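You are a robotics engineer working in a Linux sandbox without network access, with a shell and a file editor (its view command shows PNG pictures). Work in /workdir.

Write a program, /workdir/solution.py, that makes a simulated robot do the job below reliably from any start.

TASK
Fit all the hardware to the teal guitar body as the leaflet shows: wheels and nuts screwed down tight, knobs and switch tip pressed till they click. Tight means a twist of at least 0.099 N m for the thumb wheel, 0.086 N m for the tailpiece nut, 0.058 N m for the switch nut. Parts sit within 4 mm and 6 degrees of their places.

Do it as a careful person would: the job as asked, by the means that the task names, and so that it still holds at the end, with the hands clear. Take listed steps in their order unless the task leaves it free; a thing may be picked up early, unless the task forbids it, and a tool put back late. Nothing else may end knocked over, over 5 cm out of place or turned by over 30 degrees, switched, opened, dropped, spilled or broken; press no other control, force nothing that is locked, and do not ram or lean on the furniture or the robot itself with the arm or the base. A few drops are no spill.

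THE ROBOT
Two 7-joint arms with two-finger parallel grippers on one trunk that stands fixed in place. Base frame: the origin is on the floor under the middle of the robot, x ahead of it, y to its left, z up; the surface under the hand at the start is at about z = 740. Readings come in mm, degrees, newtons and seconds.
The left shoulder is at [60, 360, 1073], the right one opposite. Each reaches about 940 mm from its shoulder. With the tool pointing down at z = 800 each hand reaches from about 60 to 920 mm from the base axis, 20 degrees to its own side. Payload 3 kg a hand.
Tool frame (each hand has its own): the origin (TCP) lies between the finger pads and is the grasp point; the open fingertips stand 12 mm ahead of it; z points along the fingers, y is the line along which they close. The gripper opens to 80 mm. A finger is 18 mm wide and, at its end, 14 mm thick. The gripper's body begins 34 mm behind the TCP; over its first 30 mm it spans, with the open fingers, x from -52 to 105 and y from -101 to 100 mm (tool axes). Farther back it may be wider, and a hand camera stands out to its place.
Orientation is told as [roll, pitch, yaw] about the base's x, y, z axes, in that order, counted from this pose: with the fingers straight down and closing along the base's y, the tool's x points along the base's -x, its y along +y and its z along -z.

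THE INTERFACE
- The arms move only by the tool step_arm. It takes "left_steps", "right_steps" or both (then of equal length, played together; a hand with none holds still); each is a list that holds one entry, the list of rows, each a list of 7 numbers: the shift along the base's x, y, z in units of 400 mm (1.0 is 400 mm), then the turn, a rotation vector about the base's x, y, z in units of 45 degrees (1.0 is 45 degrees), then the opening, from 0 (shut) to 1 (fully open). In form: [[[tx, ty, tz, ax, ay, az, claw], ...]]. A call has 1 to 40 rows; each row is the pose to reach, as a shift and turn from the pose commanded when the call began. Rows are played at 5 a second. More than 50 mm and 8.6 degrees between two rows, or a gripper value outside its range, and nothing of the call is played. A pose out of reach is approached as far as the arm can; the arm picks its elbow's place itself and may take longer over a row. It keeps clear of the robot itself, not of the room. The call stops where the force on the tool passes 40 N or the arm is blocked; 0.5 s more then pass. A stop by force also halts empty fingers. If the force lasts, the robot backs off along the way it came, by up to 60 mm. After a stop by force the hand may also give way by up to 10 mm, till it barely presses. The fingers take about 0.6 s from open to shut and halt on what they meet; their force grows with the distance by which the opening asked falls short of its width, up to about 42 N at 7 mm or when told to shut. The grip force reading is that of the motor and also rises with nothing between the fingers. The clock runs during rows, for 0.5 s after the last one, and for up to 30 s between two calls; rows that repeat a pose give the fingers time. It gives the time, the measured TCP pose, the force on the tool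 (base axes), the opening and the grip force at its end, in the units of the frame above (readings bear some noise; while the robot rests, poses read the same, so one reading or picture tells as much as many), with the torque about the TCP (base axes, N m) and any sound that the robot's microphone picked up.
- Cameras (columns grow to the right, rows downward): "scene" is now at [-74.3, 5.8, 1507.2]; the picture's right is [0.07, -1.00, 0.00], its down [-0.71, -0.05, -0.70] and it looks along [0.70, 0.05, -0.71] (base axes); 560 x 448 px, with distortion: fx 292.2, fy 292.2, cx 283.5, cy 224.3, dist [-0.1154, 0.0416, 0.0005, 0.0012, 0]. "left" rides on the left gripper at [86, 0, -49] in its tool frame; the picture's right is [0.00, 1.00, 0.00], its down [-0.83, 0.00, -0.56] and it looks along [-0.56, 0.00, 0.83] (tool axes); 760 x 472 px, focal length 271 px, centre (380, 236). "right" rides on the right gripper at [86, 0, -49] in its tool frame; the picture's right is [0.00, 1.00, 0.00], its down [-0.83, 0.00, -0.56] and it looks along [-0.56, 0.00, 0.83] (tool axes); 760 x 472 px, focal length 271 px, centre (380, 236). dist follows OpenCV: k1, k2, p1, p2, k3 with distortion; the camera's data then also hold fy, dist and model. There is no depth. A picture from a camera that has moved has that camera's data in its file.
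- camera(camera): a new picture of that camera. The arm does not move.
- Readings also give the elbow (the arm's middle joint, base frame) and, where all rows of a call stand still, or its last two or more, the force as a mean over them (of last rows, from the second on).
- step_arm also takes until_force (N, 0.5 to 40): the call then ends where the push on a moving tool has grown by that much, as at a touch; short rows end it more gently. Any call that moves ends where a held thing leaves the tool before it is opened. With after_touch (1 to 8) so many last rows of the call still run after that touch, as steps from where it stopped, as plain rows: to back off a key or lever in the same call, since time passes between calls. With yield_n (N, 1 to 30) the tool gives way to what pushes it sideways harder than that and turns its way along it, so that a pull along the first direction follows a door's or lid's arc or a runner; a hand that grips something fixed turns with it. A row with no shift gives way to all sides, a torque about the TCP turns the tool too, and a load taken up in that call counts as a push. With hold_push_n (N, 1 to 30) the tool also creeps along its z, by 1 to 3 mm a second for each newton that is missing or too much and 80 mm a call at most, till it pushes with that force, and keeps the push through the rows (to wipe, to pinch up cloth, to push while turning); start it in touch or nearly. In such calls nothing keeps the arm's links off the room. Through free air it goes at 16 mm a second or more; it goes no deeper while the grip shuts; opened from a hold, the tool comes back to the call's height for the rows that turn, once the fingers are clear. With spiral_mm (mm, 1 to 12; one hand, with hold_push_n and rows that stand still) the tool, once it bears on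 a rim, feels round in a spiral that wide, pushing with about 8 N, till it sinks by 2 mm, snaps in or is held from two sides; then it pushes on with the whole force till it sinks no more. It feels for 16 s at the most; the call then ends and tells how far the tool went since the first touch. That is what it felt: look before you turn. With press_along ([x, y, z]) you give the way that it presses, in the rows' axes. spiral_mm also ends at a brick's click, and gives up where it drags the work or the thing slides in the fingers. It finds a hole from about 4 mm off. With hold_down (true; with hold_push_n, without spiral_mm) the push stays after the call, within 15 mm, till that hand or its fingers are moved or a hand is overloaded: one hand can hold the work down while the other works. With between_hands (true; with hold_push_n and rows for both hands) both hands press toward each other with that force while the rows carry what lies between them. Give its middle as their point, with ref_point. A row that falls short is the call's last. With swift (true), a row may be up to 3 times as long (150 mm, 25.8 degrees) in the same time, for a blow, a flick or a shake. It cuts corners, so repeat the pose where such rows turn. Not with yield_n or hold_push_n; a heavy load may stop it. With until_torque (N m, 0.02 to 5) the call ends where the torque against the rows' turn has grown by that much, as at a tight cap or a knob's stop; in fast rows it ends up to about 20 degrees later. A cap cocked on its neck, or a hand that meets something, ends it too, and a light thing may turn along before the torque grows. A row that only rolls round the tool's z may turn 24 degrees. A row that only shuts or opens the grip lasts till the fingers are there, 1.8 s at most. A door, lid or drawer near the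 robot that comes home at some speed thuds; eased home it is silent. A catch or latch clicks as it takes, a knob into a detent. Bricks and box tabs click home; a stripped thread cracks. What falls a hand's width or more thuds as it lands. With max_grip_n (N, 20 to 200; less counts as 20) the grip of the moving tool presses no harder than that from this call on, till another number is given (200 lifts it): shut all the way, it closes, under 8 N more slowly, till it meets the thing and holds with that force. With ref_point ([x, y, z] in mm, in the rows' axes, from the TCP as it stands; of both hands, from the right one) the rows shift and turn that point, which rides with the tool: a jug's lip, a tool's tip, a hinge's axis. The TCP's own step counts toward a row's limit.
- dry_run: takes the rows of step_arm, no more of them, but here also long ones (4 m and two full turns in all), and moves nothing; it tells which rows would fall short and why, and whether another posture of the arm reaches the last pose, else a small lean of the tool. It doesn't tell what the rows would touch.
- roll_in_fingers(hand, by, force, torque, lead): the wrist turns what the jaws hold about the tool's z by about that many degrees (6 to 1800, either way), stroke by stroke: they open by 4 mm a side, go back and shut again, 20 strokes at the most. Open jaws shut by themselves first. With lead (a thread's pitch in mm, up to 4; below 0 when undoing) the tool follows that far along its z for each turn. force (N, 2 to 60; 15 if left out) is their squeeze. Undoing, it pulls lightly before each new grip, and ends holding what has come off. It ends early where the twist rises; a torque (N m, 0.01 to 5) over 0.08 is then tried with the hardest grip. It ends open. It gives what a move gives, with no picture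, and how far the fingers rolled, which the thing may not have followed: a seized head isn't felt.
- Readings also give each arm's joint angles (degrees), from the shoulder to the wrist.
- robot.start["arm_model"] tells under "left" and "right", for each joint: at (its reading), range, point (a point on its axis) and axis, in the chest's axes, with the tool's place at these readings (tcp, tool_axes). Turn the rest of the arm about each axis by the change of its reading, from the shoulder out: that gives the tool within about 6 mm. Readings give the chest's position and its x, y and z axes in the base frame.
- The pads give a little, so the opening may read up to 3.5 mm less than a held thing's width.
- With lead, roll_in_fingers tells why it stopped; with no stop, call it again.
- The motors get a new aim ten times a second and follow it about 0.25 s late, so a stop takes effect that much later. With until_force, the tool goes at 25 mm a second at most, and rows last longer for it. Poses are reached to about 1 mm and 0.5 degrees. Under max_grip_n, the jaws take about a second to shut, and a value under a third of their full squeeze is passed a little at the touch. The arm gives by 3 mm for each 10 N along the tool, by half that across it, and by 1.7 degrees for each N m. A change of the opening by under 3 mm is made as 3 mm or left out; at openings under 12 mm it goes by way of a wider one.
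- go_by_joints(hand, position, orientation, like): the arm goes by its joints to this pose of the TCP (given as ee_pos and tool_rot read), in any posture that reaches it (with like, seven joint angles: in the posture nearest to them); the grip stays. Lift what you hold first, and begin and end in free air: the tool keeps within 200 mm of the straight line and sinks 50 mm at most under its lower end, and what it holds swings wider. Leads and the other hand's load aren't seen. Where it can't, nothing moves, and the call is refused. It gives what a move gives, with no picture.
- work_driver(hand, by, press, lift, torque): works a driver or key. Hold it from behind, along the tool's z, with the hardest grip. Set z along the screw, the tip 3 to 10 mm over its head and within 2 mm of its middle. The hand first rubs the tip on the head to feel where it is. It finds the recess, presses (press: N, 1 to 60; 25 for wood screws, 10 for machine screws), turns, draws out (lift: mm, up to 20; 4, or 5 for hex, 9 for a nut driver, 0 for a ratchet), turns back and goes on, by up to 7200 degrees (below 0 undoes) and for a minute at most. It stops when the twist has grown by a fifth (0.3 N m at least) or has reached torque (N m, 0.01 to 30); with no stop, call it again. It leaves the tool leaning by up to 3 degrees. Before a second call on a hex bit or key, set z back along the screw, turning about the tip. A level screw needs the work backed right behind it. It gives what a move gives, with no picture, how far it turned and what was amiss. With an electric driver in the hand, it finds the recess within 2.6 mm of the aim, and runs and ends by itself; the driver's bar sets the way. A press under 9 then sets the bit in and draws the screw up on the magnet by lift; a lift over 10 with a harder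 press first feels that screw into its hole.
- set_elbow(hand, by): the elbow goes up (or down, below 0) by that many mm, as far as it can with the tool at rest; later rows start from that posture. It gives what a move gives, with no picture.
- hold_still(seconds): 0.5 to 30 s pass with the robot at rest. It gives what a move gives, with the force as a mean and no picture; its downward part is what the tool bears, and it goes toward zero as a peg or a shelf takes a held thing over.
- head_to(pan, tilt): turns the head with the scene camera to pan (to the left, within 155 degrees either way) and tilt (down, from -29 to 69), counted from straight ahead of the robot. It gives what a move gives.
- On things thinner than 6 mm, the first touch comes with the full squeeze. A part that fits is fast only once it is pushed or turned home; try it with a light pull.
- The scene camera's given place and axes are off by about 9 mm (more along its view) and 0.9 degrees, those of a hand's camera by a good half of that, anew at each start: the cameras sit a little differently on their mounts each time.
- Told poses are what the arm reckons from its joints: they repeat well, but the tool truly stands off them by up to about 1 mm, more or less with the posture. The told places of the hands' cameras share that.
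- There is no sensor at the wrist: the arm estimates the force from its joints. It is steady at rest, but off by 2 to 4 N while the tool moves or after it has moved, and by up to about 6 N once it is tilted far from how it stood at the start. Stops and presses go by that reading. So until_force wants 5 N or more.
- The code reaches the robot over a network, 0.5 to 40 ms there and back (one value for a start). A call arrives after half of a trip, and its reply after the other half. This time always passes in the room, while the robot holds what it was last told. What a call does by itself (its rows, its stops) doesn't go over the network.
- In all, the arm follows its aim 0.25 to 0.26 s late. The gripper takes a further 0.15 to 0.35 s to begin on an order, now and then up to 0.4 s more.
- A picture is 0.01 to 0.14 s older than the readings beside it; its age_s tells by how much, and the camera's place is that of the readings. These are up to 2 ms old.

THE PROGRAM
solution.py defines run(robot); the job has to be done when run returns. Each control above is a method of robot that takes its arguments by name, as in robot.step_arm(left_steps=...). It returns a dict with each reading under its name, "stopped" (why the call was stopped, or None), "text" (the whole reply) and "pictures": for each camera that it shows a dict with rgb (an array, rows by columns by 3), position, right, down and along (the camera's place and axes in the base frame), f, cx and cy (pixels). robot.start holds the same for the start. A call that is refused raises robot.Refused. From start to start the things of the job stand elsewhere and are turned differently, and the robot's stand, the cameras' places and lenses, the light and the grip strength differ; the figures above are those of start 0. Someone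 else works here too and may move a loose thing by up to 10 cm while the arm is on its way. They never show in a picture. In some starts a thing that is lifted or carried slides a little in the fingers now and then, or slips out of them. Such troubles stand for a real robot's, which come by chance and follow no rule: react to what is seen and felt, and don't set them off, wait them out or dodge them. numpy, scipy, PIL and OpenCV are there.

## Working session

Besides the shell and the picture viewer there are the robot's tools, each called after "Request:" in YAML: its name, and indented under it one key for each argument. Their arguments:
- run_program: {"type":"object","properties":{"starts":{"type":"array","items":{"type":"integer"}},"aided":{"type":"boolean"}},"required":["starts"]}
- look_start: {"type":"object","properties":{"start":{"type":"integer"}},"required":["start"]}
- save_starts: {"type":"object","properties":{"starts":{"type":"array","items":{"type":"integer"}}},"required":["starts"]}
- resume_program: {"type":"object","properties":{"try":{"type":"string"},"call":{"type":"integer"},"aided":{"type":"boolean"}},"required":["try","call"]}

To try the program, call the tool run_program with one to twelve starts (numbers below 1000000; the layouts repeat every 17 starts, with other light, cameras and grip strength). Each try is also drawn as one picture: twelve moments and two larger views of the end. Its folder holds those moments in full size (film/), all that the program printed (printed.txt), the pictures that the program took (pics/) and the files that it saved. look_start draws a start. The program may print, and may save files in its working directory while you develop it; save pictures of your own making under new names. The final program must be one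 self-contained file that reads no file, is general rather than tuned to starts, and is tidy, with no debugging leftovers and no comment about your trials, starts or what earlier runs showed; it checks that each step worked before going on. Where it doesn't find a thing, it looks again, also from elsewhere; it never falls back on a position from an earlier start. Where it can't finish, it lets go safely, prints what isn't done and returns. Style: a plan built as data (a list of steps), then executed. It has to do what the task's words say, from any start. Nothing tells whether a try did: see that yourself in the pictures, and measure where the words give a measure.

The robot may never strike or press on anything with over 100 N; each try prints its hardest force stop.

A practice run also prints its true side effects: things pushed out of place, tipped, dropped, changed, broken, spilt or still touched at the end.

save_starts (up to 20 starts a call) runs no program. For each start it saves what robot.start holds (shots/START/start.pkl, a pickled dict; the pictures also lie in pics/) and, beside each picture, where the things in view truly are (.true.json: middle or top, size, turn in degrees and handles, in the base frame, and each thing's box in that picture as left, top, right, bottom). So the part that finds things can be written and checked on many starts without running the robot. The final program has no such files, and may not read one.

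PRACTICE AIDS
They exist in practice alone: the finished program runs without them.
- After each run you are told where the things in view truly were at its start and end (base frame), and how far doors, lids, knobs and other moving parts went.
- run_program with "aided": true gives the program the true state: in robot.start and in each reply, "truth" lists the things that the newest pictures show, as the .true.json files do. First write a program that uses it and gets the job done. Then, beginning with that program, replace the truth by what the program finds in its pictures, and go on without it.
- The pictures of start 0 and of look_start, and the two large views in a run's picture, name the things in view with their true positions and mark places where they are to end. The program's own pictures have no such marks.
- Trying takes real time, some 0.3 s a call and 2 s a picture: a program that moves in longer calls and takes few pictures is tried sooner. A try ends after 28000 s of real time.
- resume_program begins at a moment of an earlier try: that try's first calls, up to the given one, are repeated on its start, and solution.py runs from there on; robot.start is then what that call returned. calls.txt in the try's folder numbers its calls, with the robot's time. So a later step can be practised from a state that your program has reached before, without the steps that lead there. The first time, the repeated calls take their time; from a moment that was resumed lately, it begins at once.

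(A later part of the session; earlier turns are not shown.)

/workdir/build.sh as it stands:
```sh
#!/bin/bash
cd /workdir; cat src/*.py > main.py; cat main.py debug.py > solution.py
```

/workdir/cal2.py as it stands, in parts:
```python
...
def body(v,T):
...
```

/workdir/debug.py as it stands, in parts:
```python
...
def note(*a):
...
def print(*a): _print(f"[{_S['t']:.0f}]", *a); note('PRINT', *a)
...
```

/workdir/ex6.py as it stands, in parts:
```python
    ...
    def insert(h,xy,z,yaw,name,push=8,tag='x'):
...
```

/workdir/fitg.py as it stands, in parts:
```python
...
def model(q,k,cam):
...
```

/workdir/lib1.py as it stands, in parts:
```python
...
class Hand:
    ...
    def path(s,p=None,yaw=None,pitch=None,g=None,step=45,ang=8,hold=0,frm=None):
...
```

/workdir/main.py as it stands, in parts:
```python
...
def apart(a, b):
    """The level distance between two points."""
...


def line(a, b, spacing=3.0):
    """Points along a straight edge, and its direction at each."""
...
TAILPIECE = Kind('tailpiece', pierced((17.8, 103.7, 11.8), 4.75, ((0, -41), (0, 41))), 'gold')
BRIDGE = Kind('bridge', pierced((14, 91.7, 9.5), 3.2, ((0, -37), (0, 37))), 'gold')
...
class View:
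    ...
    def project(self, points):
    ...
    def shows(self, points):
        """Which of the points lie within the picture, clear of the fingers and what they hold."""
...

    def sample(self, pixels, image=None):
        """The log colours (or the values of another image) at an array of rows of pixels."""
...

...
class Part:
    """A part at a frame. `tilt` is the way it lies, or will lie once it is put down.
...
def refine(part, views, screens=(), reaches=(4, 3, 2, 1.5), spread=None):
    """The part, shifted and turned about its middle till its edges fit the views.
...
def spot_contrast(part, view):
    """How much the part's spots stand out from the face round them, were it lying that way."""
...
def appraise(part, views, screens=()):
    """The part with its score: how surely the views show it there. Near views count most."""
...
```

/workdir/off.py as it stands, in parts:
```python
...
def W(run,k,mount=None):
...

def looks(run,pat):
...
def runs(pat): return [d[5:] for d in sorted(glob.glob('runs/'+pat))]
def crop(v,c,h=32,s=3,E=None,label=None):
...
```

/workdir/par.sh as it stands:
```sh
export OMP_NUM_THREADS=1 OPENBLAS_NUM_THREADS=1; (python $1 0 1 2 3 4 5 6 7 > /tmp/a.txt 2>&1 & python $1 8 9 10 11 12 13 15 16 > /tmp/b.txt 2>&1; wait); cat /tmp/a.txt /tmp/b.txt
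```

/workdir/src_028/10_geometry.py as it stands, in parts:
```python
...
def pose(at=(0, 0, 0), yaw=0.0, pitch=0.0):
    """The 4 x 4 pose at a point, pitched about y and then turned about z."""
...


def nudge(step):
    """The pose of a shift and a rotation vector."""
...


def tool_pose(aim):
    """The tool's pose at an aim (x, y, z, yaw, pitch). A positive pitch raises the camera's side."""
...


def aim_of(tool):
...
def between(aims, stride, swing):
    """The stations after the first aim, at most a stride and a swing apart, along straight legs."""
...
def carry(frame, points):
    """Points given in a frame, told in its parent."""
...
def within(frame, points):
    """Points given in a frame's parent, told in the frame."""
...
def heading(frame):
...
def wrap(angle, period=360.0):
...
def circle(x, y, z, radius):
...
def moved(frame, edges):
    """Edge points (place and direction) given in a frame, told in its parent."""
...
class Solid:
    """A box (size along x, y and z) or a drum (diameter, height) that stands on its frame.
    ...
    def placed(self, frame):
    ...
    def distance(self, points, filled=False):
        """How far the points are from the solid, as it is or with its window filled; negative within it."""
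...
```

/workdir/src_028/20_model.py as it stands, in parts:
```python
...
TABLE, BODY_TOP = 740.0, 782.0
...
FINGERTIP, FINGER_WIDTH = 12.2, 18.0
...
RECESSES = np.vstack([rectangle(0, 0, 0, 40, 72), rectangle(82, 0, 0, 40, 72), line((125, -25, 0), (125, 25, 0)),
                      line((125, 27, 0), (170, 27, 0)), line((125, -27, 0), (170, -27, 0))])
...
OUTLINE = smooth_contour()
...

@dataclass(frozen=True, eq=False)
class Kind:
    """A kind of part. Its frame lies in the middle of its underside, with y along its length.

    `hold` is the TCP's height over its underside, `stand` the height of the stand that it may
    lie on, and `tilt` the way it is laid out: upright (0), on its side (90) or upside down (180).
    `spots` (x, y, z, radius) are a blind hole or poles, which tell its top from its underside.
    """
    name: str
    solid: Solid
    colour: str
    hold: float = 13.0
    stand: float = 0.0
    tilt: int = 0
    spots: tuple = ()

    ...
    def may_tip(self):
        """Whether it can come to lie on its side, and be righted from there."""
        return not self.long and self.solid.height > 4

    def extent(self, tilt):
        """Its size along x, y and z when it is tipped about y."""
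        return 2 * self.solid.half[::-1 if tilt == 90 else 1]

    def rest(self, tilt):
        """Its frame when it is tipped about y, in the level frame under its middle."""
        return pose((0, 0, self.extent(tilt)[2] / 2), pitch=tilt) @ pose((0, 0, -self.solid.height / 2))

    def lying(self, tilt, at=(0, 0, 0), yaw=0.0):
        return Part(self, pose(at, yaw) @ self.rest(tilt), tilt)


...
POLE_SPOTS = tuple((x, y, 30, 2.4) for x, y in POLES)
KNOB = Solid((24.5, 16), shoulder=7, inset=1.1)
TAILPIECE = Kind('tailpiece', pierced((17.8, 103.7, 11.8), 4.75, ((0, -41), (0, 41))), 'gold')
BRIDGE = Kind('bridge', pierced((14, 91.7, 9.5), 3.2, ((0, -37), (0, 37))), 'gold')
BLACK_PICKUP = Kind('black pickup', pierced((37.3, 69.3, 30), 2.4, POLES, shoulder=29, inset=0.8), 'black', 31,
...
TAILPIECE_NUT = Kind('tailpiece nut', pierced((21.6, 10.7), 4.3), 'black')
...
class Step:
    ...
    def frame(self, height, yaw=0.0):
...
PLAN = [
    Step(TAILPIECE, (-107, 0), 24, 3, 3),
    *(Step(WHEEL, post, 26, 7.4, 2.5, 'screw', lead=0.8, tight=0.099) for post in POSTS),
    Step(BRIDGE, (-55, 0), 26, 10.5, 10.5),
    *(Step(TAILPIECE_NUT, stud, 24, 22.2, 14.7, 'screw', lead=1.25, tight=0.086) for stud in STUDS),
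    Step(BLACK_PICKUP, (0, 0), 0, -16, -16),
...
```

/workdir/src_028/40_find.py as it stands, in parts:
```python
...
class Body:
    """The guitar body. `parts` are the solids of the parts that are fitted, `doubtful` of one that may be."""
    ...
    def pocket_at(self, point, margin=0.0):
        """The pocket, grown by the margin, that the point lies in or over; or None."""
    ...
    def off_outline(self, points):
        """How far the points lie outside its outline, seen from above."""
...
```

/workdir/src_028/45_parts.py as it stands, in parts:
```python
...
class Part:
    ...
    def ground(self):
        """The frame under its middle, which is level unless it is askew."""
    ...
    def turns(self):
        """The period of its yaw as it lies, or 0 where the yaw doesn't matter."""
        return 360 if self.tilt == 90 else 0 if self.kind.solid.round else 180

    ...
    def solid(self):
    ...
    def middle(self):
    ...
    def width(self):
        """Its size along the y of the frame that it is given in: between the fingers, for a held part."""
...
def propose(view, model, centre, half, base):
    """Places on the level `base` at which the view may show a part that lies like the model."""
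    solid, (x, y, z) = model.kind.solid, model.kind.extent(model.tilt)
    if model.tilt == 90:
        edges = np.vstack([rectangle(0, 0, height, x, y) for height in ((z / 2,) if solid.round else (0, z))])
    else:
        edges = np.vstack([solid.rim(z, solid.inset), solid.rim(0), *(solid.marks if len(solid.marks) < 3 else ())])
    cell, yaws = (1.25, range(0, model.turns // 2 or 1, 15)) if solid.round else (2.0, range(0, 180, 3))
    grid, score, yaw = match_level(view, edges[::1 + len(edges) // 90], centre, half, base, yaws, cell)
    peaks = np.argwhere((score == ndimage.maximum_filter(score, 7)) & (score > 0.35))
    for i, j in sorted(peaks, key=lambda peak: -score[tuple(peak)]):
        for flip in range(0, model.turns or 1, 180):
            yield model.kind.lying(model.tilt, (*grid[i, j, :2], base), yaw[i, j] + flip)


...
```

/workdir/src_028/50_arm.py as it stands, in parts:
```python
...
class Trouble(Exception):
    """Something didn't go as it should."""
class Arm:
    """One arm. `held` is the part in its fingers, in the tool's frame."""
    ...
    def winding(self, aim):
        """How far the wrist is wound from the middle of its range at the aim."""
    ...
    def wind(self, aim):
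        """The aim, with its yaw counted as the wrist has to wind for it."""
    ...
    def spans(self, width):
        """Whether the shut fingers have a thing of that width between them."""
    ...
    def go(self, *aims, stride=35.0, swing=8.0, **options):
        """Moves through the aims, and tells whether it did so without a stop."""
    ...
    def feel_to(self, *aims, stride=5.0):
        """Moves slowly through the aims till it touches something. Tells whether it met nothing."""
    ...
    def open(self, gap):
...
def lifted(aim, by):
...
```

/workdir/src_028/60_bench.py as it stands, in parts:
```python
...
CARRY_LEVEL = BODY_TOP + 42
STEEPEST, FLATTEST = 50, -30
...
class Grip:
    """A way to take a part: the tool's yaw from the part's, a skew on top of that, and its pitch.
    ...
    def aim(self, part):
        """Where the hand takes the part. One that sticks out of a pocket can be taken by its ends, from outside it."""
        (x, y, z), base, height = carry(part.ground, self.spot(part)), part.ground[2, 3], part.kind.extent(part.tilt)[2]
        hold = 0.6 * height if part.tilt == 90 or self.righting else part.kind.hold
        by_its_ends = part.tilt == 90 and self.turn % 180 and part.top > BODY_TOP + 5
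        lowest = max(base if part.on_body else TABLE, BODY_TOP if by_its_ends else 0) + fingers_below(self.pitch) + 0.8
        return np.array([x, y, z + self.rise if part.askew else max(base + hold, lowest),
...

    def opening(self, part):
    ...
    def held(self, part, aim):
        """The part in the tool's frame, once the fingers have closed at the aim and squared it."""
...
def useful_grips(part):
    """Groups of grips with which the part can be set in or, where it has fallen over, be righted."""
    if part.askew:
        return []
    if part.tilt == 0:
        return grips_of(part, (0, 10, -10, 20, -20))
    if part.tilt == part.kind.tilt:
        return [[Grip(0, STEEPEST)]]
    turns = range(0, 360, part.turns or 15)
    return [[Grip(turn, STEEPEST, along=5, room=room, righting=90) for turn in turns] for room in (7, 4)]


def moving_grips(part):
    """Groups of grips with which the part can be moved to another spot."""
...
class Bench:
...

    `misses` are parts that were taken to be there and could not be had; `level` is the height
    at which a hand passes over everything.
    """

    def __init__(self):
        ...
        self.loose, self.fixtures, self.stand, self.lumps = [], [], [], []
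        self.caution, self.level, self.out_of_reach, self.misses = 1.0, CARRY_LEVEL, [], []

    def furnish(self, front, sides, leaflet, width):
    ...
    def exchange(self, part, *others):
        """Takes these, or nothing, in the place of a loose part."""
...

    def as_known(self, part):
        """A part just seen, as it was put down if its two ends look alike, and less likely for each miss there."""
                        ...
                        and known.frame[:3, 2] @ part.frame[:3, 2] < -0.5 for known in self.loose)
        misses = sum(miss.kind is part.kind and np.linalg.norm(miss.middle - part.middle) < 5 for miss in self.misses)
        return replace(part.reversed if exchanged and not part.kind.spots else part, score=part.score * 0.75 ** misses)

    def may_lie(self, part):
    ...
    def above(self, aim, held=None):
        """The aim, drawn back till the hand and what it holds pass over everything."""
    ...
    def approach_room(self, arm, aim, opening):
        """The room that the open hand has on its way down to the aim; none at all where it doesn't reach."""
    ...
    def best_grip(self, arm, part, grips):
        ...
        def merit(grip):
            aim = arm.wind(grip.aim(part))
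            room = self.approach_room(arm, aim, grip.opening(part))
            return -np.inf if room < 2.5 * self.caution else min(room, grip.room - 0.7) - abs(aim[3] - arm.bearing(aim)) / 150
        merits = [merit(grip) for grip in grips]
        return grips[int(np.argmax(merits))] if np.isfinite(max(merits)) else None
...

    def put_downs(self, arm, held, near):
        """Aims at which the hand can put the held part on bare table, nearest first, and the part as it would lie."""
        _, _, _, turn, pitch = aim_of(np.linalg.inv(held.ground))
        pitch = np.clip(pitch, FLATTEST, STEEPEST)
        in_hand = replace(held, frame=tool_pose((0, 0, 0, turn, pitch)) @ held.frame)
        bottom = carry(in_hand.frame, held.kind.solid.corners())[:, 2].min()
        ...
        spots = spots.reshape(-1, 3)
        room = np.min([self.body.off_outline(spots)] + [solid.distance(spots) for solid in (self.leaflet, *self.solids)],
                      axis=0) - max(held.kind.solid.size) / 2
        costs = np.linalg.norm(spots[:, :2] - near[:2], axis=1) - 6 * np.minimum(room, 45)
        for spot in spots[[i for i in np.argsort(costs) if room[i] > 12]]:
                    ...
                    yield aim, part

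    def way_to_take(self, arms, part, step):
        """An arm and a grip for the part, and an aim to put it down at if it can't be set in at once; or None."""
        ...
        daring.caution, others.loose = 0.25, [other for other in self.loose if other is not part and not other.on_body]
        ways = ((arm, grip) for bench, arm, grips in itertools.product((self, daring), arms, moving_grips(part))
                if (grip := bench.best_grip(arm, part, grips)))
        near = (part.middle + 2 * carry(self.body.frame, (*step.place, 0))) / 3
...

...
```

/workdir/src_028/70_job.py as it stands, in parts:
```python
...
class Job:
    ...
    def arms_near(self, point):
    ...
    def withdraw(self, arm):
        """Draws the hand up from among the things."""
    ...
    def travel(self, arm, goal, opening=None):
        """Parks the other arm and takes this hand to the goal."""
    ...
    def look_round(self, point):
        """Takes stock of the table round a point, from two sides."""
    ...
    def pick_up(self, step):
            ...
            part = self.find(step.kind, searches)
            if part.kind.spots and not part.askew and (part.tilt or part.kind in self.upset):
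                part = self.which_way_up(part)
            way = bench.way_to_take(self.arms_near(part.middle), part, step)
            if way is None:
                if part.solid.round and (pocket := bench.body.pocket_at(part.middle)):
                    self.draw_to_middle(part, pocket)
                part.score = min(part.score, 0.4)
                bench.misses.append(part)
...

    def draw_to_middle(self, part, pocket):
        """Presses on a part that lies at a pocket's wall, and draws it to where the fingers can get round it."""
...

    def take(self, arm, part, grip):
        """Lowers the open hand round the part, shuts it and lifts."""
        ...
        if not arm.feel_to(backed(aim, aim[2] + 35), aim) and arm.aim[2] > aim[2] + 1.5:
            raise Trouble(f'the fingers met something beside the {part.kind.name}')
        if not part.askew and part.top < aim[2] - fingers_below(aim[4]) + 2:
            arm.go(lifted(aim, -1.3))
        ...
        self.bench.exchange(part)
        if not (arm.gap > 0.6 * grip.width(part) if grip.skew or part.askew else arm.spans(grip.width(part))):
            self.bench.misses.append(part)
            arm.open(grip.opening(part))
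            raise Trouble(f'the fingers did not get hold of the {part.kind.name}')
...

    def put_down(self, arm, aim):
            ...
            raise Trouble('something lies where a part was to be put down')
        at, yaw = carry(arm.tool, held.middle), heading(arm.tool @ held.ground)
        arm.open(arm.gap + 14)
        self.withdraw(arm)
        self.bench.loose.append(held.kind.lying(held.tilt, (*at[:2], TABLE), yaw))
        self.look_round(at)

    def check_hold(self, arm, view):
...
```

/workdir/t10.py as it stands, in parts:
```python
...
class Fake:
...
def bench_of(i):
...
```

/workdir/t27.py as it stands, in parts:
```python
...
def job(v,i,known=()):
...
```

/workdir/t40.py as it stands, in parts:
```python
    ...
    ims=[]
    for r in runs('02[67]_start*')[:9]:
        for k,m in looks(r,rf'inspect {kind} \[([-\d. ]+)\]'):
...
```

View /workdir/v/long.png

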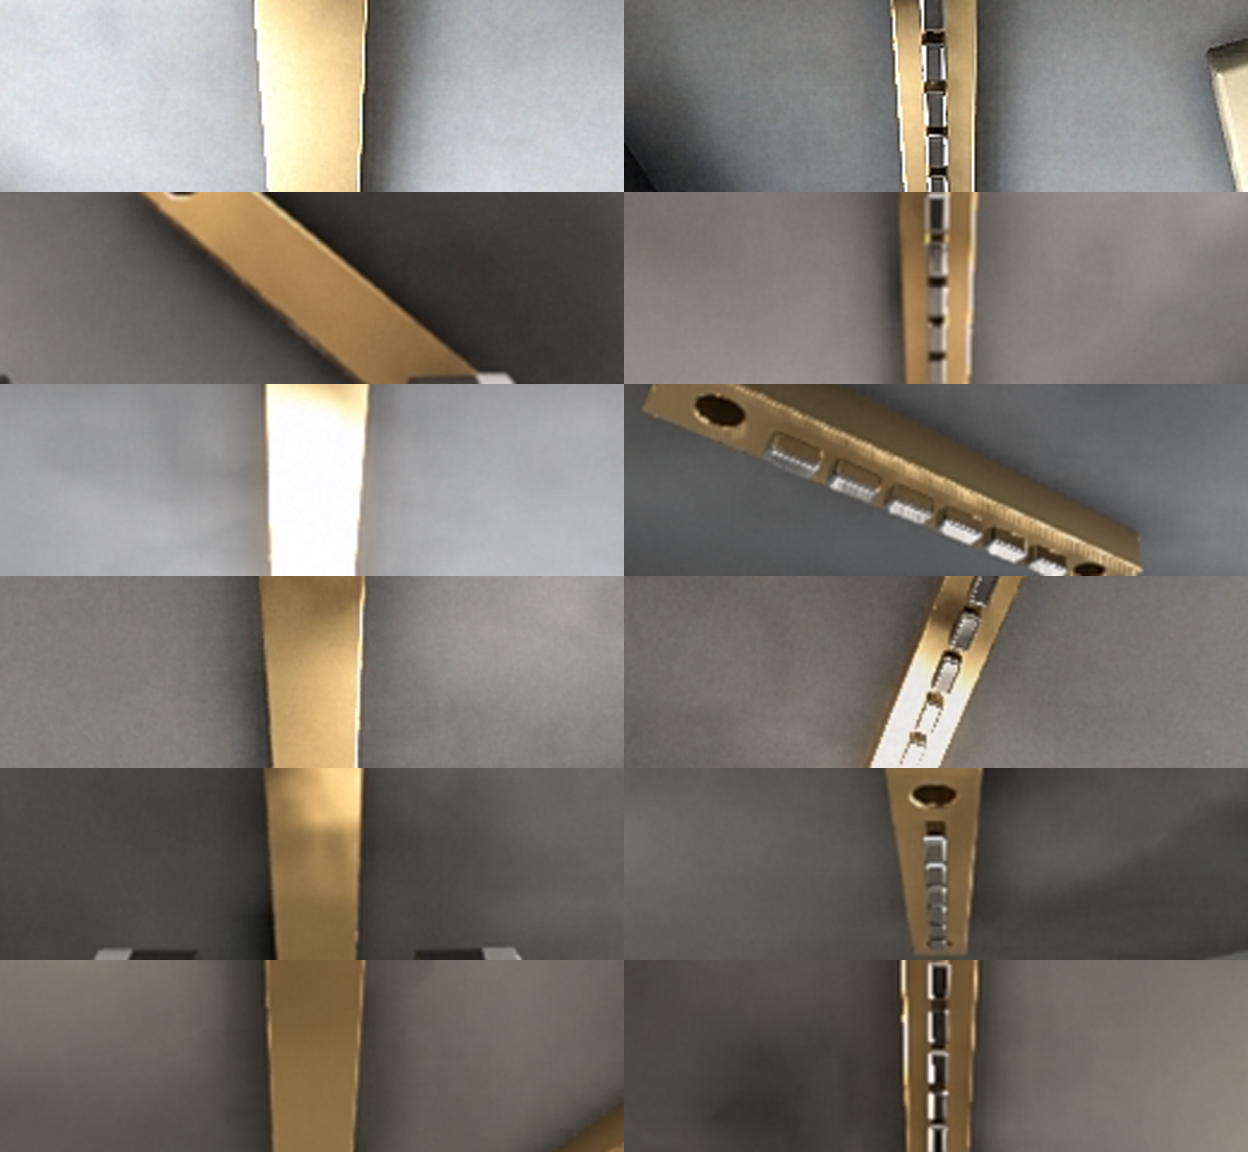

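```bash
cd /workdir; cat t10.py | head -30; cat > t41.py <<'E'
from t27 import *
v=W('027_start29',17); i=45%17
J=job(v,i); B=J.bench; B.body=Body(pose((660,81.6,782),-89))
for st in PLAN[:5]: B.body.parts[st]=st.kind.solid.placed(st.frame(st.seat))
R=t10.Fake(i); arms=[Arm(R,'right'),Arm(R,'left')]
for d in ((0,0),(2,0),(-2,0),(0,2),(0,-2)):
    p=TAILPIECE_NUT.lying(0,(604+d[0],-97+d[1],740)); B.loose=[p]
    w=B.way_to_take(arms,p,PLAN[5]); a=w[1].aim(p)
    print(within(B.body.frame,p.middle),B.body.off_outline(p.middle[None]),w[0].side,w[1],w[2],B.approach_room(w[0],w[0].wind(a),w[1].opening(p)))
ims=[]
for r,k in (('027_start29',2),('027_start29',4),('027_start29',6),('027_start29',16)):
    v=W(r,k); b=W(r,16).body.frame
    E=moved(b,np.vstack([OUTLINE,OUTLINE-(0,0,40.4,0,0,0),RECESSES]))
    ims.append(crop(v,carry(b,(170,-50,-10)),90,3,E))
cv2.imwrite('v/notch.png',np.vstack([np.hstack(ims[:2]),np.hstack(ims[2:])])[...,::-1])
E
python3 t41.py
```

```text
# offline planning test on the 16 layouts
from off import *
import main,sys
main.note=lambda *a:None
class Fake:
    Refused=ValueError
    def __init__(s,i): s.start=vlib.start(i)
    def dry_run(s,**k): return {'text':''}
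ROOM=pickle.load(open('room.pkl','rb')) if os.path.exists('room.pkl') else {}
def bench_of(i):
    B=Bench(); B.body=Body(M[i,'R'][1]); Vs=survey(i)
    f=f'v/room{i}.pkl'
    if not os.path.exists(f):
        fr=find_table_front(Vs[:2],B.body); L,sh=find_leaflet(Vs[:2]+survey(i,('C0R','C0L')),fr+600,B.body); print('leaf',sh)
        B.furnish(fr,L,420)
        P=likeliest(list(find_parts(survey(i,('AR','BR')),[SWITCH_NUT,SWITCH_TIP],(fr+295,B.body.frame[1,3]-290),(295,290),TABLE,B.may_lie,B.body.bulk)))
        pickle.dump((fr,L,[(p.kind.name,p.frame,p.score) for p in P]),open(f,'wb'))
    fr,L,P=pickle.load(open(f,'rb')); y=B.body.frame[1,3]; B.furnish(fr,[find_table_side(survey(i,n),fr,y,s) for s,n in ((-1,('AR','BR')),(1,('AL','BL')))],L,420)
    T=[p for p in true_parts(i) if p.kind not in (SWITCH_NUT,SWITCH_TIP)]
    for p in T:
        if p.kind is SWITCH_RING: p.frame[2,3]+=18
    for k in (SWITCH_NUT,SWITCH_TIP):
        c=[Part(k,f,k.tilt) for n,f,s in P if n==k.name and not any(overlap(Part(k,f,k.tilt),t) for t in T)]
        T+=c[:1]
    B.note_parts(T); return B
if __name__=='__main__':
  for i in map(int,sys.argv[1:]):
    t0=time.time(); B=bench_of(i); R=Fake(i); arms=[Arm(R,'left'),Arm(R,'right')]; out=[]
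    for st in PLAN:
        c=[p for p in B.loose if p.kind is st.kind]
[177.6  -59.11 -36.65] [19.05] right Grip(turn=90, pitch=0, skew=0, along=-8, room=7, righting=0, wall=0, rise=0.0) [ 580.71 -146.13  753.3     0.     -0.  ] 1.5989085886608745
[177.63 -57.11 -36.65] [17.99] right Grip(turn=90, pitch=0, skew=0, along=-8, room=7, righting=0, wall=0, rise=0.0) [ 580.71 -146.13  753.3     0.     -0.  ] 1.4741301341382353
[177.56 -61.11 -36.65] [19.27] right Grip(turn=90, pitch=0, skew=0, along=-8, room=7, righting=0, wall=0, rise=0.0) [ 580.71 -146.13  753.3     0.     -0.  ] 1.7236870431835092Traceback (most recent call last):
  File "/workdir/t41.py", line 8, in <module>
    w=B.way_to_take(arms,p,PLAN[5]); a=w[1].aim(p)
                                       ~^^^
TypeError: 'NoneType' object is not subscriptable
```

View /workdir/v/notch.png

```text
The path /workdir/v/notch.png does not exist. Please provide a valid path.
```

```bash
cd /workdir; sed -i 's/^for d in ((0,0).*/for d in ():/' t41.py; python3 t41.py
```

```text
(no output)
```

View /workdir/v/notch.png

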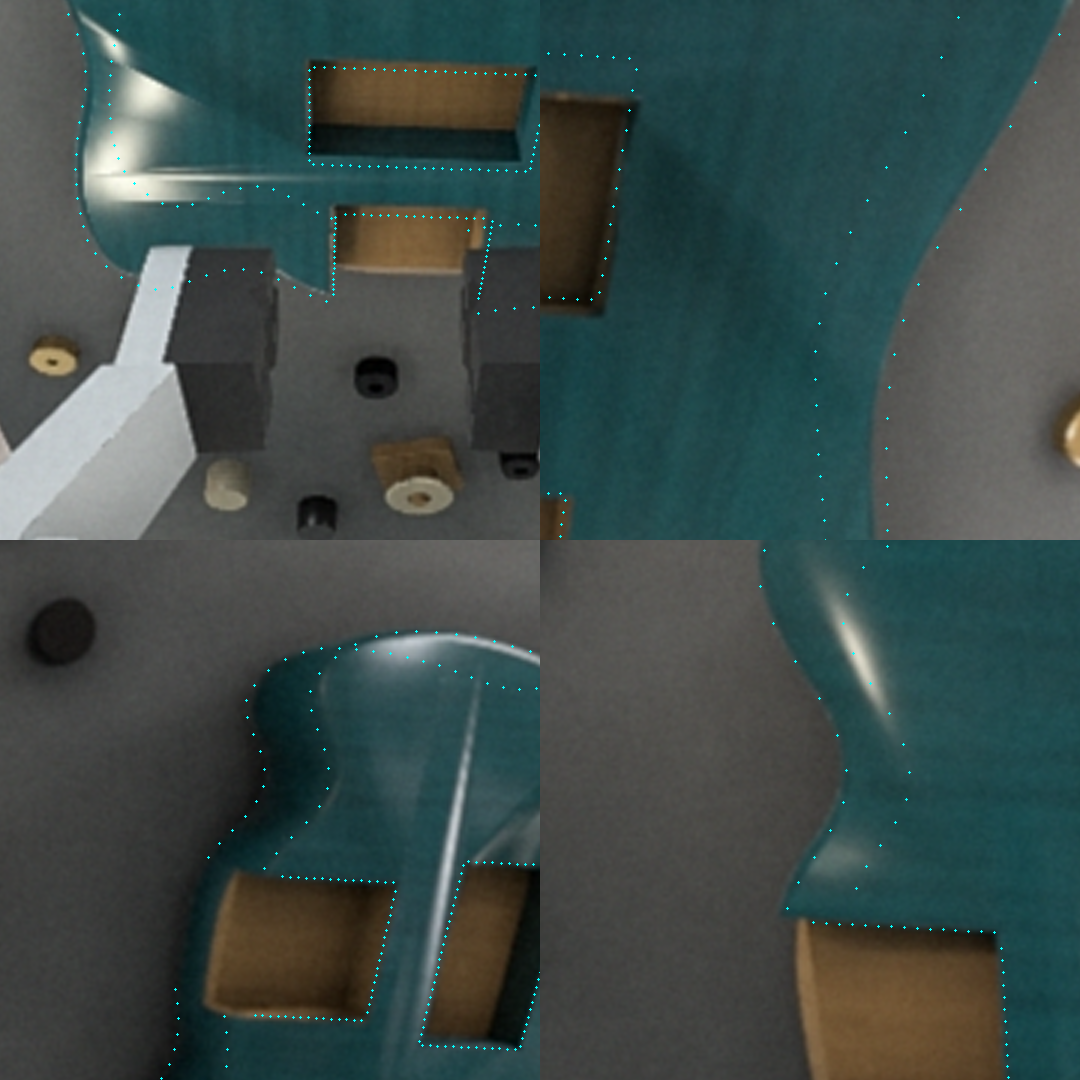

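```bash
cd /workdir; cat > t42.py <<'E'
from off import *
import main
from dataclasses import replace
# views with a loose or fitted bridge / tailpiece
cases=[]
for r in runs('02[67]_start*'):
    ks=[k for k,m in looks(r,r'in place (tailpiece nut|black pickup|bridge)')]
    for k in ks[::2][:3]:
        v=W(r,k)
        for kind,st in ((BRIDGE,PLAN[3]),(TAILPIECE,PLAN[0])):
            p=Part(kind,v.body.frame@st.frame(st.seat))
            if v.shows(carry(p.frame,[(0,-28,10),(0,28,10)])).all(): cases.append((kind,v,refine(p,[v])))
    for k,m in looks(r,r'inspect bridge \[([-\d. ]+)\]'):
        c=np.array(m[1].split(),float)
        for kk in (5,6,7,8,9,10,k):
            v=W(r,kk); t=[t for t in v.truth or [] if 'bridge' in t['name']]
            if not t or apart(t[0]['centre'],c)>4 or np.linalg.norm(v.eye-c)>260: continue
            ps=[appraise(refine(BRIDGE.lying(0,(*c[:2],740),t[0]['yaw']+d),[v]),[v]) for d in (0,90)]
            p=max(ps,key=lambda p:p.score)
            if p.score>0.5: cases.append((BRIDGE,v,p))
        break
print(len(cases), sum(c[0] is BRIDGE for c in cases))
ys=np.linspace(-26,26,6)
def ripple(p,v,z):
    t=v.sample(v.project(carry(p.frame,line((0,-28,z),(0,28,z),1)[None,:,:3])))[0]
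    return np.abs(t-ndimage.gaussian_filter1d(t,3,axis=0)).mean(0).max()
for z,rad in ((11.5,2.5),(11.5,3.4),(13,2.5),(13,3.4),(13,3.9)):
    out={BRIDGE:[],TAILPIECE:[]}
    for kind,v,p in cases:
        kk=replace(kind,spots=tuple((0,y,z,rad) for y in ys)); out[kind].append(spot_contrast(replace(p,kind=kk),v))
    print(z,rad,[np.percentile(o,(0,5,25,50,75,95,100)) for o in out.values()])
for z in (10,11.5,13):
    out={BRIDGE:[],TAILPIECE:[]}
    for kind,v,p in cases: out[kind].append(10*ripple(p,v,z))
    print('ripple',z,[np.percentile(o,(0,5,25,50,75,95,100)) for o in out.values()])
E
time python3 t42.py
```

```text
108 60
11.5 2.5 [array([0.  , 0.04, 0.41, 0.62, 0.78, 1.25, 1.54]), array([-0.02, -0.02,  0.  ,  0.01,  0.01,  0.03,  0.04])]
11.5 3.4 [array([0.  , 0.05, 0.46, 0.62, 0.86, 1.23, 1.61]), array([-0.02, -0.02, -0.  ,  0.  ,  0.01,  0.02,  0.03])]
13 2.5 [array([0.01, 0.03, 0.32, 0.38, 0.49, 0.7 , 0.86]), array([-0.02, -0.02, -0.  ,  0.01,  0.01,  0.02,  0.03])]
13 3.4 [array([0.01, 0.04, 0.35, 0.46, 0.62, 0.84, 0.9 ]), array([-0.03, -0.02, -0.  ,  0.  ,  0.01,  0.02,  0.04])]
13 3.9 [array([0.01, 0.04, 0.33, 0.45, 0.64, 0.8 , 1.03]), array([-0.03, -0.03, -0.01, -0.  ,  0.  ,  0.01,  0.03])]
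ripple 10 [array([0.14, 0.64, 1.84, 2.62, 3.41, 3.84, 4.4 ]), array([0.02, 0.04, 0.08, 0.12, 0.25, 0.58, 0.69])]
ripple 11.5 [array([0.13, 0.65, 1.64, 2.09, 3.03, 3.68, 4.55]), array([0.02, 0.04, 0.08, 0.13, 0.28, 0.59, 0.68])]
ripple 13 [array([0.13, 0.58, 1.08, 1.89, 2.72, 3.53, 4.35]), array([0.03, 0.03, 0.08, 0.14, 0.3 , 0.57, 0.61])]
real	0m5.463s
user	0m4.841s
sys	0m0.631s
```

```bash
cd /workdir; cat > /tmp/e.py <<'E'
import sys; sys.path.insert(0,'/workdir'); from ed import *
# --- long parts: stood on end and taken anew
sub('20','''@dataclass(frozen=True, eq=False)
class Kind:''','''ON_END = -1


@dataclass(frozen=True, eq=False)
class Kind:''')
sub('20','''    lie on, and `tilt` the way it is laid out: upright (0), on its side (90) or upside down (180).
    `spots` (x, y, z, radius) are a blind hole or poles, which tell its top from its underside.
''','''    lie on, and `tilt` the way it is laid out: upright (0), on its side (90), upside down (180) or ON_END.
    `spots` (x, y, z, radius) are a blind hole, poles or saddles, which tell its top from its underside.
''')
sub('20','''        return not self.long and self.solid.height > 4
''','''        return not self.solid.window and self.solid.height > 4
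''')
between('20','    def extent(self, tilt):','    def lying(self','''    def extent(self, tilt):
        """Its size along x, y and z when it lies that way."""
        return 2 * self.solid.half[{90: [2, 1, 0], ON_END: [0, 2, 1]}.get(tilt, [0, 1, 2])]

    def rest(self, tilt):
        """Its frame when it is tipped about y, or stands on its end, in the level frame under its middle."""
        turn = (90, 0, 0) if tilt == ON_END else (0, tilt, 0)
        return nudge((0, 0, self.extent(tilt)[2] / 2, *turn)) @ pose((0, 0, -self.solid.height / 2))

''')
sub('20','''((0, -37), (0, 37))), 'gold')''','''((0, -37), (0, 37))), 'gold', spots=SADDLES)''')
sub('20','''KNOB = Solid(''','''SADDLES = tuple((0, y, 11.5, 3.4) for y in np.linspace(-26, 26, 6))
KNOB = Solid(''')
sub('45','''return 360 if self.tilt == 90 else 0''','''return 360 if self.tilt == 90 or self.tilt and self.kind.long else 0''')
sub('45','''    if model.tilt == 90:
        edges''','''    if model.tilt % 180:
        edges''')
sub('60','''        hold = 0.6 * height if part.tilt == 90 or self.righting else part.kind.hold
''','''        hold = max(0.6 * height, height - 15) if part.tilt == 90 or self.righting else part.kind.hold
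''')
sub('60','''    """Groups of grips with which the part can be set in or, where it has fallen over, be righted."""
''','''    """Groups of grips with which the part can be set in or, where it has fallen over, be righted.

    A long part is righted by standing it on its end, and taking it anew from there.
    """
''')
sub('60','''    turns = range(0, 360, part.turns or 15)
''','''    if part.tilt == ON_END:
        return [[Grip(270, STEEPEST - 90, righting=ON_END)]]
    if part.kind.long:
        return [[Grip(270, STEEPEST, along=15 - part.kind.solid.half[1], righting=part.tilt - ON_END)]]
    turns = range(0, 360, part.turns or 15)
''')
sub('60','''        pitch = np.clip(pitch, FLATTEST, STEEPEST)
''','''        pitch = pitch if held.tilt == ON_END else np.clip(pitch, FLATTEST, STEEPEST)
''')
sub('70','''            if part.kind.spots and not part.askew and (part.tilt or part.kind in self.upset):
''','''            if part.kind.spots and not part.askew and part.tilt != ON_END and (part.tilt or part.kind in self.upset):
''')
sub('70','''        if not (arm.gap > 0.6 * grip.width(part) if grip.skew or part.askew else arm.spans(grip.width(part))):
            self.bench.misses.append(part)
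''','''        unsure = grip.skew or part.askew or part.tilt and part.kind.long
        if not (arm.gap > 0.6 * grip.width(part) if unsure else arm.spans(grip.width(part))):
            self.bench.misses.append(part)
            self.bench.bad_aims.append(aim)
''')
sub('70','''            raise Trouble(f'the fingers met something beside the {part.kind.name}')
        if not part.askew''','''            self.bench.bad_aims.append(aim)
            raise Trouble(f'the fingers met something beside the {part.kind.name}')
        if not part.askew''')
sub('70','''        at, yaw = carry(arm.tool, held.middle), heading(arm.tool @ held.ground)
        arm.open(arm.gap + 14)
        self.withdraw(arm)
        self.bench.loose.append(held.kind.lying(held.tilt, (*at[:2], TABLE), yaw))
        self.look_round(at)
''','''        part = held.kind.lying(held.tilt, (*carry(arm.tool, held.middle)[:2], TABLE), heading(arm.tool @ held.ground))
        arm.open(arm.gap + 14)
        self.bench.level = max(self.bench.level, part.top + 12)
        self.withdraw(arm)
        self.bench.loose.append(part)
        if part.tilt != ON_END:
            self.look_round(part.middle)
''')
# --- no grip twice, misses by way of lying, drawing clear
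sub('60','''    `misses` are parts that were taken to be there and could not be had; `level` is the height
    at which a hand passes over everything.
''','''    `misses` are parts that were taken to be there and could not be had, and `bad_aims` grips that
    failed. `level` is the height at which a hand passes over everything.
''')
sub('60','''        self.caution, self.level, self.out_of_reach, self.misses = 1.0, CARRY_LEVEL, [], []
''','''        self.caution, self.level = 1.0, CARRY_LEVEL
        self.out_of_reach, self.misses, self.bad_aims = [], [], []
''')
sub('60','''    def as_known(self, part):''','''    def missed(self, part):
        """How often a part of that kind was missed there. A miss of one that lay otherwise counts half."""
        return sum(1 if miss.tilt == part.tilt else 0.5 for miss in self.misses
                   if miss.kind is part.kind and np.linalg.norm(miss.middle - part.middle) < 5)

    def as_known(self, part):''')
sub('60','''        misses = sum(miss.kind is part.kind and np.linalg.norm(miss.middle - part.middle) < 5 for miss in self.misses)
        return replace(part.reversed if exchanged and not part.kind.spots else part, score=part.score * 0.75 ** misses)
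''','''        return replace(part.reversed if exchanged and not part.kind.spots else part, score=part.score * 0.8 ** self.missed(part))
''')
sub('60','''            aim = arm.wind(grip.aim(part))
            room = self.approach_room(arm, aim, grip.opening(part))
''','''            aim = arm.wind(grip.aim(part))
            failed = any((np.abs(wrap(aim - bad, (1e4, 1e4, 1e4, 180, 360))) < (3, 3, 3, 25, 5)).all() for bad in self.bad_aims)
            room = -np.inf if failed else self.approach_room(arm, aim, grip.opening(part))
''')
sub('60',"(1e4, 1e4, 1e4, 180, 360)","np.array([1e4, 1e4, 1e4, 180, 360])")
sub('60','''        ways = ((arm, grip) for bench, arm, grips in itertools.product((self, daring), arms, moving_grips(part))
''','''        benches = (self, daring) if part.on_body or self.missed(part) else (self,)
        ways = ((arm, grip) for bench, arm, grips in itertools.product(benches, arms, moving_grips(part))
''')
sub('60','''        room = np.min([self.body.off_outline(spots)] + [solid.distance(spots) for solid in (self.leaflet, *self.solids)],
                      axis=0) - max(held.kind.solid.size) / 2
''','''        room = self.table_room(spots) - max(held.kind.solid.size) / 2
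''')
sub('60','''    def put_downs(self, arm, held, near):''','''    def table_room(self, spots):
        """How far these spots on the table are from its front edge and from all that stands on it."""
        return np.min([spots[:, 0] - self.front, self.body.off_outline(spots)]
                      + [solid.distance(spots) for solid in (self.leaflet, *self.solids)], axis=0)

    def way_to_draw(self, arms, part):
        """An arm, an aim at which its shut fingers press on the part, and a freer place to draw it to; or None."""
        others = copy.copy(self)
        others.loose = [other for other in self.loose if other is not part]
        if part.askew or part.solid.window:
            return None
        if not part.on_body:
            ends = circle(*part.middle, 30)[:, :3]
            end = ends[others.table_room(ends).argmax()]
            start, yaws = part.middle + (end - part.middle) * min(part.solid.half[:2]) / 70, range(0, 360, 15)
        elif part.solid.round and (pocket := self.body.pocket_at(part.middle)):
            offset, leeway = within(pocket.frame, part.middle) * (1, 1, 0), pocket.half - (15.5, 10.5, 0)
            start = np.clip(offset, -leeway, leeway)
            start, end = carry(pocket.frame, [start, np.clip(start - offset, -leeway, leeway)])
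            yaws = heading(pocket.frame) + np.array([90, -90])
        else:
            return None
        ways = [(arm, arm.wind(np.r_[start[:2], part.top + FINGERTIP + 4, yaw, 0])) for arm in arms for yaw in yaws]
        merits = [min(others.approach_room(arm, aim, 0), 6) - abs(arm.winding(aim)) / 500 for arm, aim in ways]
        return (*ways[int(np.argmax(merits))], end) if max(merits) > -1 else None

    def put_downs(self, arm, held, near):''')
sub('70','''                if part.solid.round and (pocket := bench.body.pocket_at(part.middle)):
                    self.draw_to_middle(part, pocket)
''','''                self.draw_clear(part)
''')
between('70','    def draw_to_middle(','    def take(self','''    def draw_clear(self, part):
        """Presses on a part that lies close by a wall, and draws it to where the fingers can get round it."""
        way = self.bench.way_to_draw(self.arms_near(part.middle), part)
        note('drag', part.middle, way and (way[0].side, *way[1:]))
        if way:
            arm, aim, end = way
            self.travel(arm, self.bench.above(aim), 0)
            if arm.feel_to(aim) and not arm.feel_to(lifted(aim, -9), stride=2):
                arm.go(np.r_[end[:2], arm.aim[2:]], stride=2, hold_push_n=10)
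            arm.go(lifted(arm.aim, 15))

''')
E
python3 /tmp/e.py; ./build.sh; cat > t43.py <<'E'
from off import *
import t10,main,sys
for i in map(int,sys.argv[1:]):
    B=t10.bench_of(i); R=t10.Fake(i); arms=[Arm(R,'left'),Arm(R,'right')]; B.level+=32
    for st in (PLAN[0],PLAN[3]):
        k=st.kind; p=next((p for p in B.loose if p.kind is k),None)
        if p is None: continue
        tilt=(90,180)[(i+(k is BRIDGE))%2]
        q=k.lying(tilt,p.ground[:3,3],heading(p.ground)); B.exchange(p,q); out=[]; t=time.time()
        for n in range(5):
            w=B.way_to_take(sorted(arms,key=lambda a:apart(a.shoulder,q.middle)),q,st)
            if w is None: out.append('NONE'); break
            a,g,put=w; out.append(f'{a.side[0]} t{q.tilt} p{g.pitch}'+('' if put is None else f'->{put.round().astype(int).tolist()}'))
            if put is None: break
            h=g.held(q,a.wind(g.aim(q))); T=tool_pose(put); real=T@h.frame
            n=k.lying(h.tilt,(*carry(T,h.middle)[:2],740),heading(T@h.ground))
            err=np.degrees(np.arccos(min(1,n.frame[:3,2]@real[:3,2])))
            if err>1 or abs(n.middle[2]-carry(T,h.middle)[2])>2: out.append(f'ERR {err:.0f} {n.middle[2]-carry(T,h.middle)[2]:.1f}')
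            B.exchange(q,n); q=n
        B.exchange(q,p)
        print(i,k.name,f'{time.time()-t:.0f}s',' | '.join(out)); sys.stdout.flush()
E
time ./par.sh t43.py
```

```text
0 tailpiece 0s l t90 p0->[643, 468, 753, -90, 0] | l t90 p0->[643, 468, 753, 60, 0] | l t90 p0->[643, 468, 753, 60, 0] | l t90 p0->[643, 468, 753, 60, 0] | l t90 p0->[643, 468, 753, 60, 0]
0 bridge 1s l t180 p0->[783, 272, 753, 0, 0] | l t180 p0->[783, 272, 753, 0, 0] | l t180 p0->[783, 272, 753, 0, 0] | l t180 p0->[783, 272, 753, 0, 0] | l t180 p0->[783, 272, 753, 0, 0]
1 tailpiece 1s l t180 p50->[810, 342, 756, -150, 50] | l t180 p0->[784, 327, 753, 60, 0] | l t180 p0->[784, 327, 753, 60, 0] | l t180 p0->[784, 327, 753, 60, 0] | l t180 p0->[784, 327, 753, 60, 0]
1 bridge 1s l t90 p0->[784, 327, 753, 30, 0] | l t90 p0->[784, 327, 753, 30, 0] | l t90 p0->[784, 327, 753, 30, 0] | l t90 p0->[784, 327, 753, 30, 0] | l t90 p0->[784, 327, 753, 30, 0]
2 tailpiece 0s l t90 p0->[584, 257, 753, -90, 0] | l t90 p0->[584, 257, 753, -90, 0] | l t90 p0->[584, 257, 753, -90, 0] | l t90 p0->[584, 257, 753, -90, 0] | l t90 p0->[584, 257, 753, -90, 0]
2 bridge 3s l t180 p-20->[582, 356, 756, 30, -20] | l t180 p0->[556, 341, 753, 60, 0] | l t180 p0->[556, 341, 753, 60, 0] | l t180 p0->[556, 341, 753, 60, 0] | l t180 p0->[556, 341, 753, 60, 0]
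3 tailpiece 0s l t180 p0->[548, 255, 753, -90, 0] | l t180 p0->[548, 255, 753, -90, 0] | l t180 p0->[548, 255, 753, -90, 0] | l t180 p0->[548, 255, 753, -90, 0] | l t180 p0->[548, 255, 753, -90, 0]
3 bridge 1s l t90 p10->[604, 255, 755, 60, 10] | l t90 p0->[576, 255, 753, 60, 0] | l t90 p0->[576, 255, 753, 60, 0] | l t90 p0->[576, 255, 753, 60, 0] | l t90 p0->[576, 255, 753, 60, 0]
4 tailpiece 0s l t90 p0->[634, 298, 753, -90, 0] | l t90 p0->[634, 283, 753, -90, 0] | l t90 p0->[634, 283, 753, -90, 0] | l t90 p0->[634, 283, 753, -90, 0] | l t90 p0->[634, 283, 753, -90, 0]
4 bridge 0s l t180 p-28->[634, 283, 756, -90, -28] | l t180 p0->[634, 283, 753, -90, 0] | l t180 p0->[634, 283, 753, -90, 0] | l t180 p0->[634, 283, 753, -90, 0] | l t180 p0->[634, 283, 753, -90, 0]
5 tailpiece 0s l t180 p0->[556, 206, 753, -90, 0] | l t180 p0->[556, 206, 753, -90, 0] | l t180 p0->[556, 206, 753, -90, 0] | l t180 p0->[556, 206, 753, -90, 0] | l t180 p0->[556, 206, 753, -90, 0]
5 bridge 2s l t90 p0->[528, 234, 753, -120, 0] | l t90 p0->[500, 206, 753, -120, 0] | l t90 p0->[528, 234, 753, -120, 0] | l t90 p0->[500, 206, 753, -120, 0] | l t90 p0->[528, 234, 753, -120, 0]
6 tailpiece 0s l t90 p-20->[584, 429, 756, 60, -20] | l t90 p0->[584, 429, 753, 60, 0] | l t90 p0->[584, 429, 753, 60, 0] | l t90 p0->[584, 429, 753, 60, 0] | l t90 p0->[584, 429, 753, 60, 0]
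6 bridge 3s l t180 p0->[500, 233, 753, -90, 0] | l t180 p0->[500, 233, 753, -90, 0] | l t180 p0->[500, 233, 753, -90, 0] | l t180 p0->[500, 233, 753, -90, 0] | l t180 p0->[500, 233, 753, -90, 0]
7 tailpiece 1s l t180 p0->[656, 283, 753, -90, 0] | l t180 p0->[656, 283, 753, -90, 0] | l t180 p0->[656, 283, 753, -90, 0] | l t180 p0->[656, 283, 753, -90, 0] | l t180 p0->[656, 283, 753, -90, 0]
7 bridge 0s l t90 p0->[656, 255, 753, -90, 0] | l t90 p0->[656, 255, 753, -90, 0] | l t90 p0->[656, 255, 753, -90, 0] | l t90 p0->[656, 255, 753, -90, 0] | l t90 p0->[656, 255, 753, -90, 0]
8 tailpiece 0s l t90 p0->[501, 345, 753, 60, 0] | l t90 p0->[501, 345, 753, 60, 0] | l t90 p0->[501, 345, 753, 60, 0] | l t90 p0->[501, 345, 753, 60, 0] | l t90 p0->[501, 345, 753, 60, 0]
8 bridge 0s l t180 p0->[473, 345, 753, 60, 0] | l t180 p0->[473, 345, 753, 60, 0] | l t180 p0->[473, 345, 753, 60, 0] | l t180 p0->[473, 345, 753, 60, 0] | l t180 p0->[473, 345, 753, 60, 0]
9 tailpiece 0s l t180 p0->[685, 506, 753, 60, 0] | l t180 p0->[685, 506, 753, 60, 0] | l t180 p0->[685, 506, 753, 60, 0] | l t180 p0->[685, 506, 753, 60, 0] | l t180 p0->[685, 506, 753, 60, 0]
9 bridge 0s l t90 p0->[517, 310, 753, 60, 0] | l t90 p0->[517, 310, 753, 60, 0] | l t90 p0->[517, 310, 753, 60, 0] | l t90 p0->[517, 310, 753, 60, 0] | l t90 p0->[517, 310, 753, 60, 0]
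10 tailpiece 0s l t90 p0->[487, 423, 753, 60, 0] | l t90 p0->[487, 423, 753, 60, 0] | l t90 p0->[487, 423, 753, 60, 0] | l t90 p0->[487, 423, 753, 60, 0] | l t90 p0->[487, 423, 753, 60, 0]
10 bridge 3s l t180 p10->[487, 453, 755, -90, 10] | l t180 p0->[487, 423, 753, 60, 0] | l t180 p0->[487, 423, 753, 60, 0] | l t180 p0->[487, 423, 753, 60, 0] | l t180 p0->[487, 423, 753, 60, 0]
11 tailpiece 0s l t180 p0->[757, 524, 753, 60, 0] | l t180 p0->[757, 524, 753, 60, 0] | l t180 p0->[757, 524, 753, 60, 0] | l t180 p0->[757, 524, 753, 60, 0] | l t180 p0->[757, 524, 753, 60, 0]
11 bridge 0s l t90 p0->[729, 552, 753, -120, 0] | l t90 p0->[729, 552, 753, 60, 0] | l t90 p0->[729, 552, 753, 60, 0] | l t90 p0->[729, 552, 753, 60, 0] | l t90 p0->[729, 552, 753, 60, 0]
12 tailpiece 0s l t90 p-10->[683, 256, 755, -90, -10] | l t90 p0->[683, 256, 753, -90, 0] | l t90 p0->[683, 256, 753, -90, 0] | l t90 p0->[683, 256, 753, -90, 0] | l t90 p0->[683, 256, 753, -90, 0]
12 bridge 1s l t180 p-20->[683, 256, 756, -60, -20] | l t180 p0->[683, 256, 753, -60, 0] | l t180 p0->[683, 256, 753, -60, 0] | l t180 p0->[683, 256, 753, -60, 0] | l t180 p0->[683, 256, 753, -60, 0]
13 tailpiece 0s l t180 p0->[584, 206, 753, -90, 0] | l t180 p0->[584, 206, 753, -90, 0] | l t180 p0->[584, 206, 753, -90, 0] | l t180 p0->[584, 206, 753, -90, 0] | l t180 p0->[584, 206, 753, -90, 0]
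13 bridge 0s l t90 p0->[584, 206, 753, 30, 0] | l t90 p0->[584, 206, 753, 30, 0] | l t90 p0->[584, 206, 753, 30, 0] | l t90 p0->[584, 206, 753, 30, 0] | l t90 p0->[584, 206, 753, 30, 0]
15 tailpiece 1s l t180 p20->[595, 290, 756, 30, 20] | l t180 p0->[595, 290, 753, 30, 0] | l t180 p0->[595, 290, 753, 30, 0] | l t180 p0->[595, 290, 753, 30, 0] | l t180 p0->[595, 290, 753, 30, 0]
15 bridge 0s l t90 p-10->[595, 290, 755, 30, -10] | l t90 p0->[595, 290, 753, 30, 0] | l t90 p0->[595, 290, 753, 30, 0] | l t90 p0->[595, 290, 753, 30, 0] | l t90 p0->[595, 290, 753, 30, 0]
16 tailpiece 0s l t90 p0->[382, 234, 753, -90, 0] | l t90 p0->[382, 234, 753, -90, 0] | l t90 p0->[382, 234, 753, -90, 0] | l t90 p0->[382, 234, 753, -90, 0] | l t90 p0->[382, 234, 753, -90, 0]
16 bridge 4s l t180 p50->[550, 318, 756, -90, 50] | l t180 p0->[494, 262, 753, -90, 0] | l t180 p0->[382, 178, 753, -60, 0] | l t180 p0->[382, 178, 753, -60, 0] | l t180 p0->[382, 178, 753, -60, 0]
real	0m17.077s
user	0m31.543s
sys	0m0.612s
```

```bash
cd /workdir; cat > t44.py <<'E'
from off import *
import t10,main,sys
i=3
B=t10.bench_of(i); R=t10.Fake(i); arms=[Arm(R,'left'),Arm(R,'right')]; B.level+=32
k=TAILPIECE; p=next(p for p in B.loose if p.kind is k); q=k.lying(90,(548,255,740),60); B.exchange(p)
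g=useful_grips(q)[0][0]; print(g,g.aim(q),B.approach_room(arms[0],arms[0].wind(g.aim(q)),g.opening(q)))
h=g.held(q,g.aim(q)); print(h.tilt,h.frame,aim_of(np.linalg.inv(h.ground)))
for aim,s in itertools.islice(B.put_downs(arms[0],h,q.middle),8):
    g2=useful_grips(s)[0][0]; a=arms[0].wind(g2.aim(s)); print(aim,a,[B.approach_room(r,r.wind(a),g2.opening(s)) for r in arms],B.above(a))
E
python3 t44.py
```

```text
Grip(turn=270, pitch=50, skew=0.0, along=np.float64(-36.85), room=7.0, righting=91, wall=0, rise=0.0) [516.09 273.43 755.54 330.    50.  ] -16.586311261783067
-1 [[ -0.77   0.64   0.   -28.77]
 [  0.    -0.     1.    -5.9 ]
 [  0.64   0.77   0.   -23.96]
 [  0.     0.     0.     1.  ]] [  -6.64    0.     88.7  -180.    140.  ]
```

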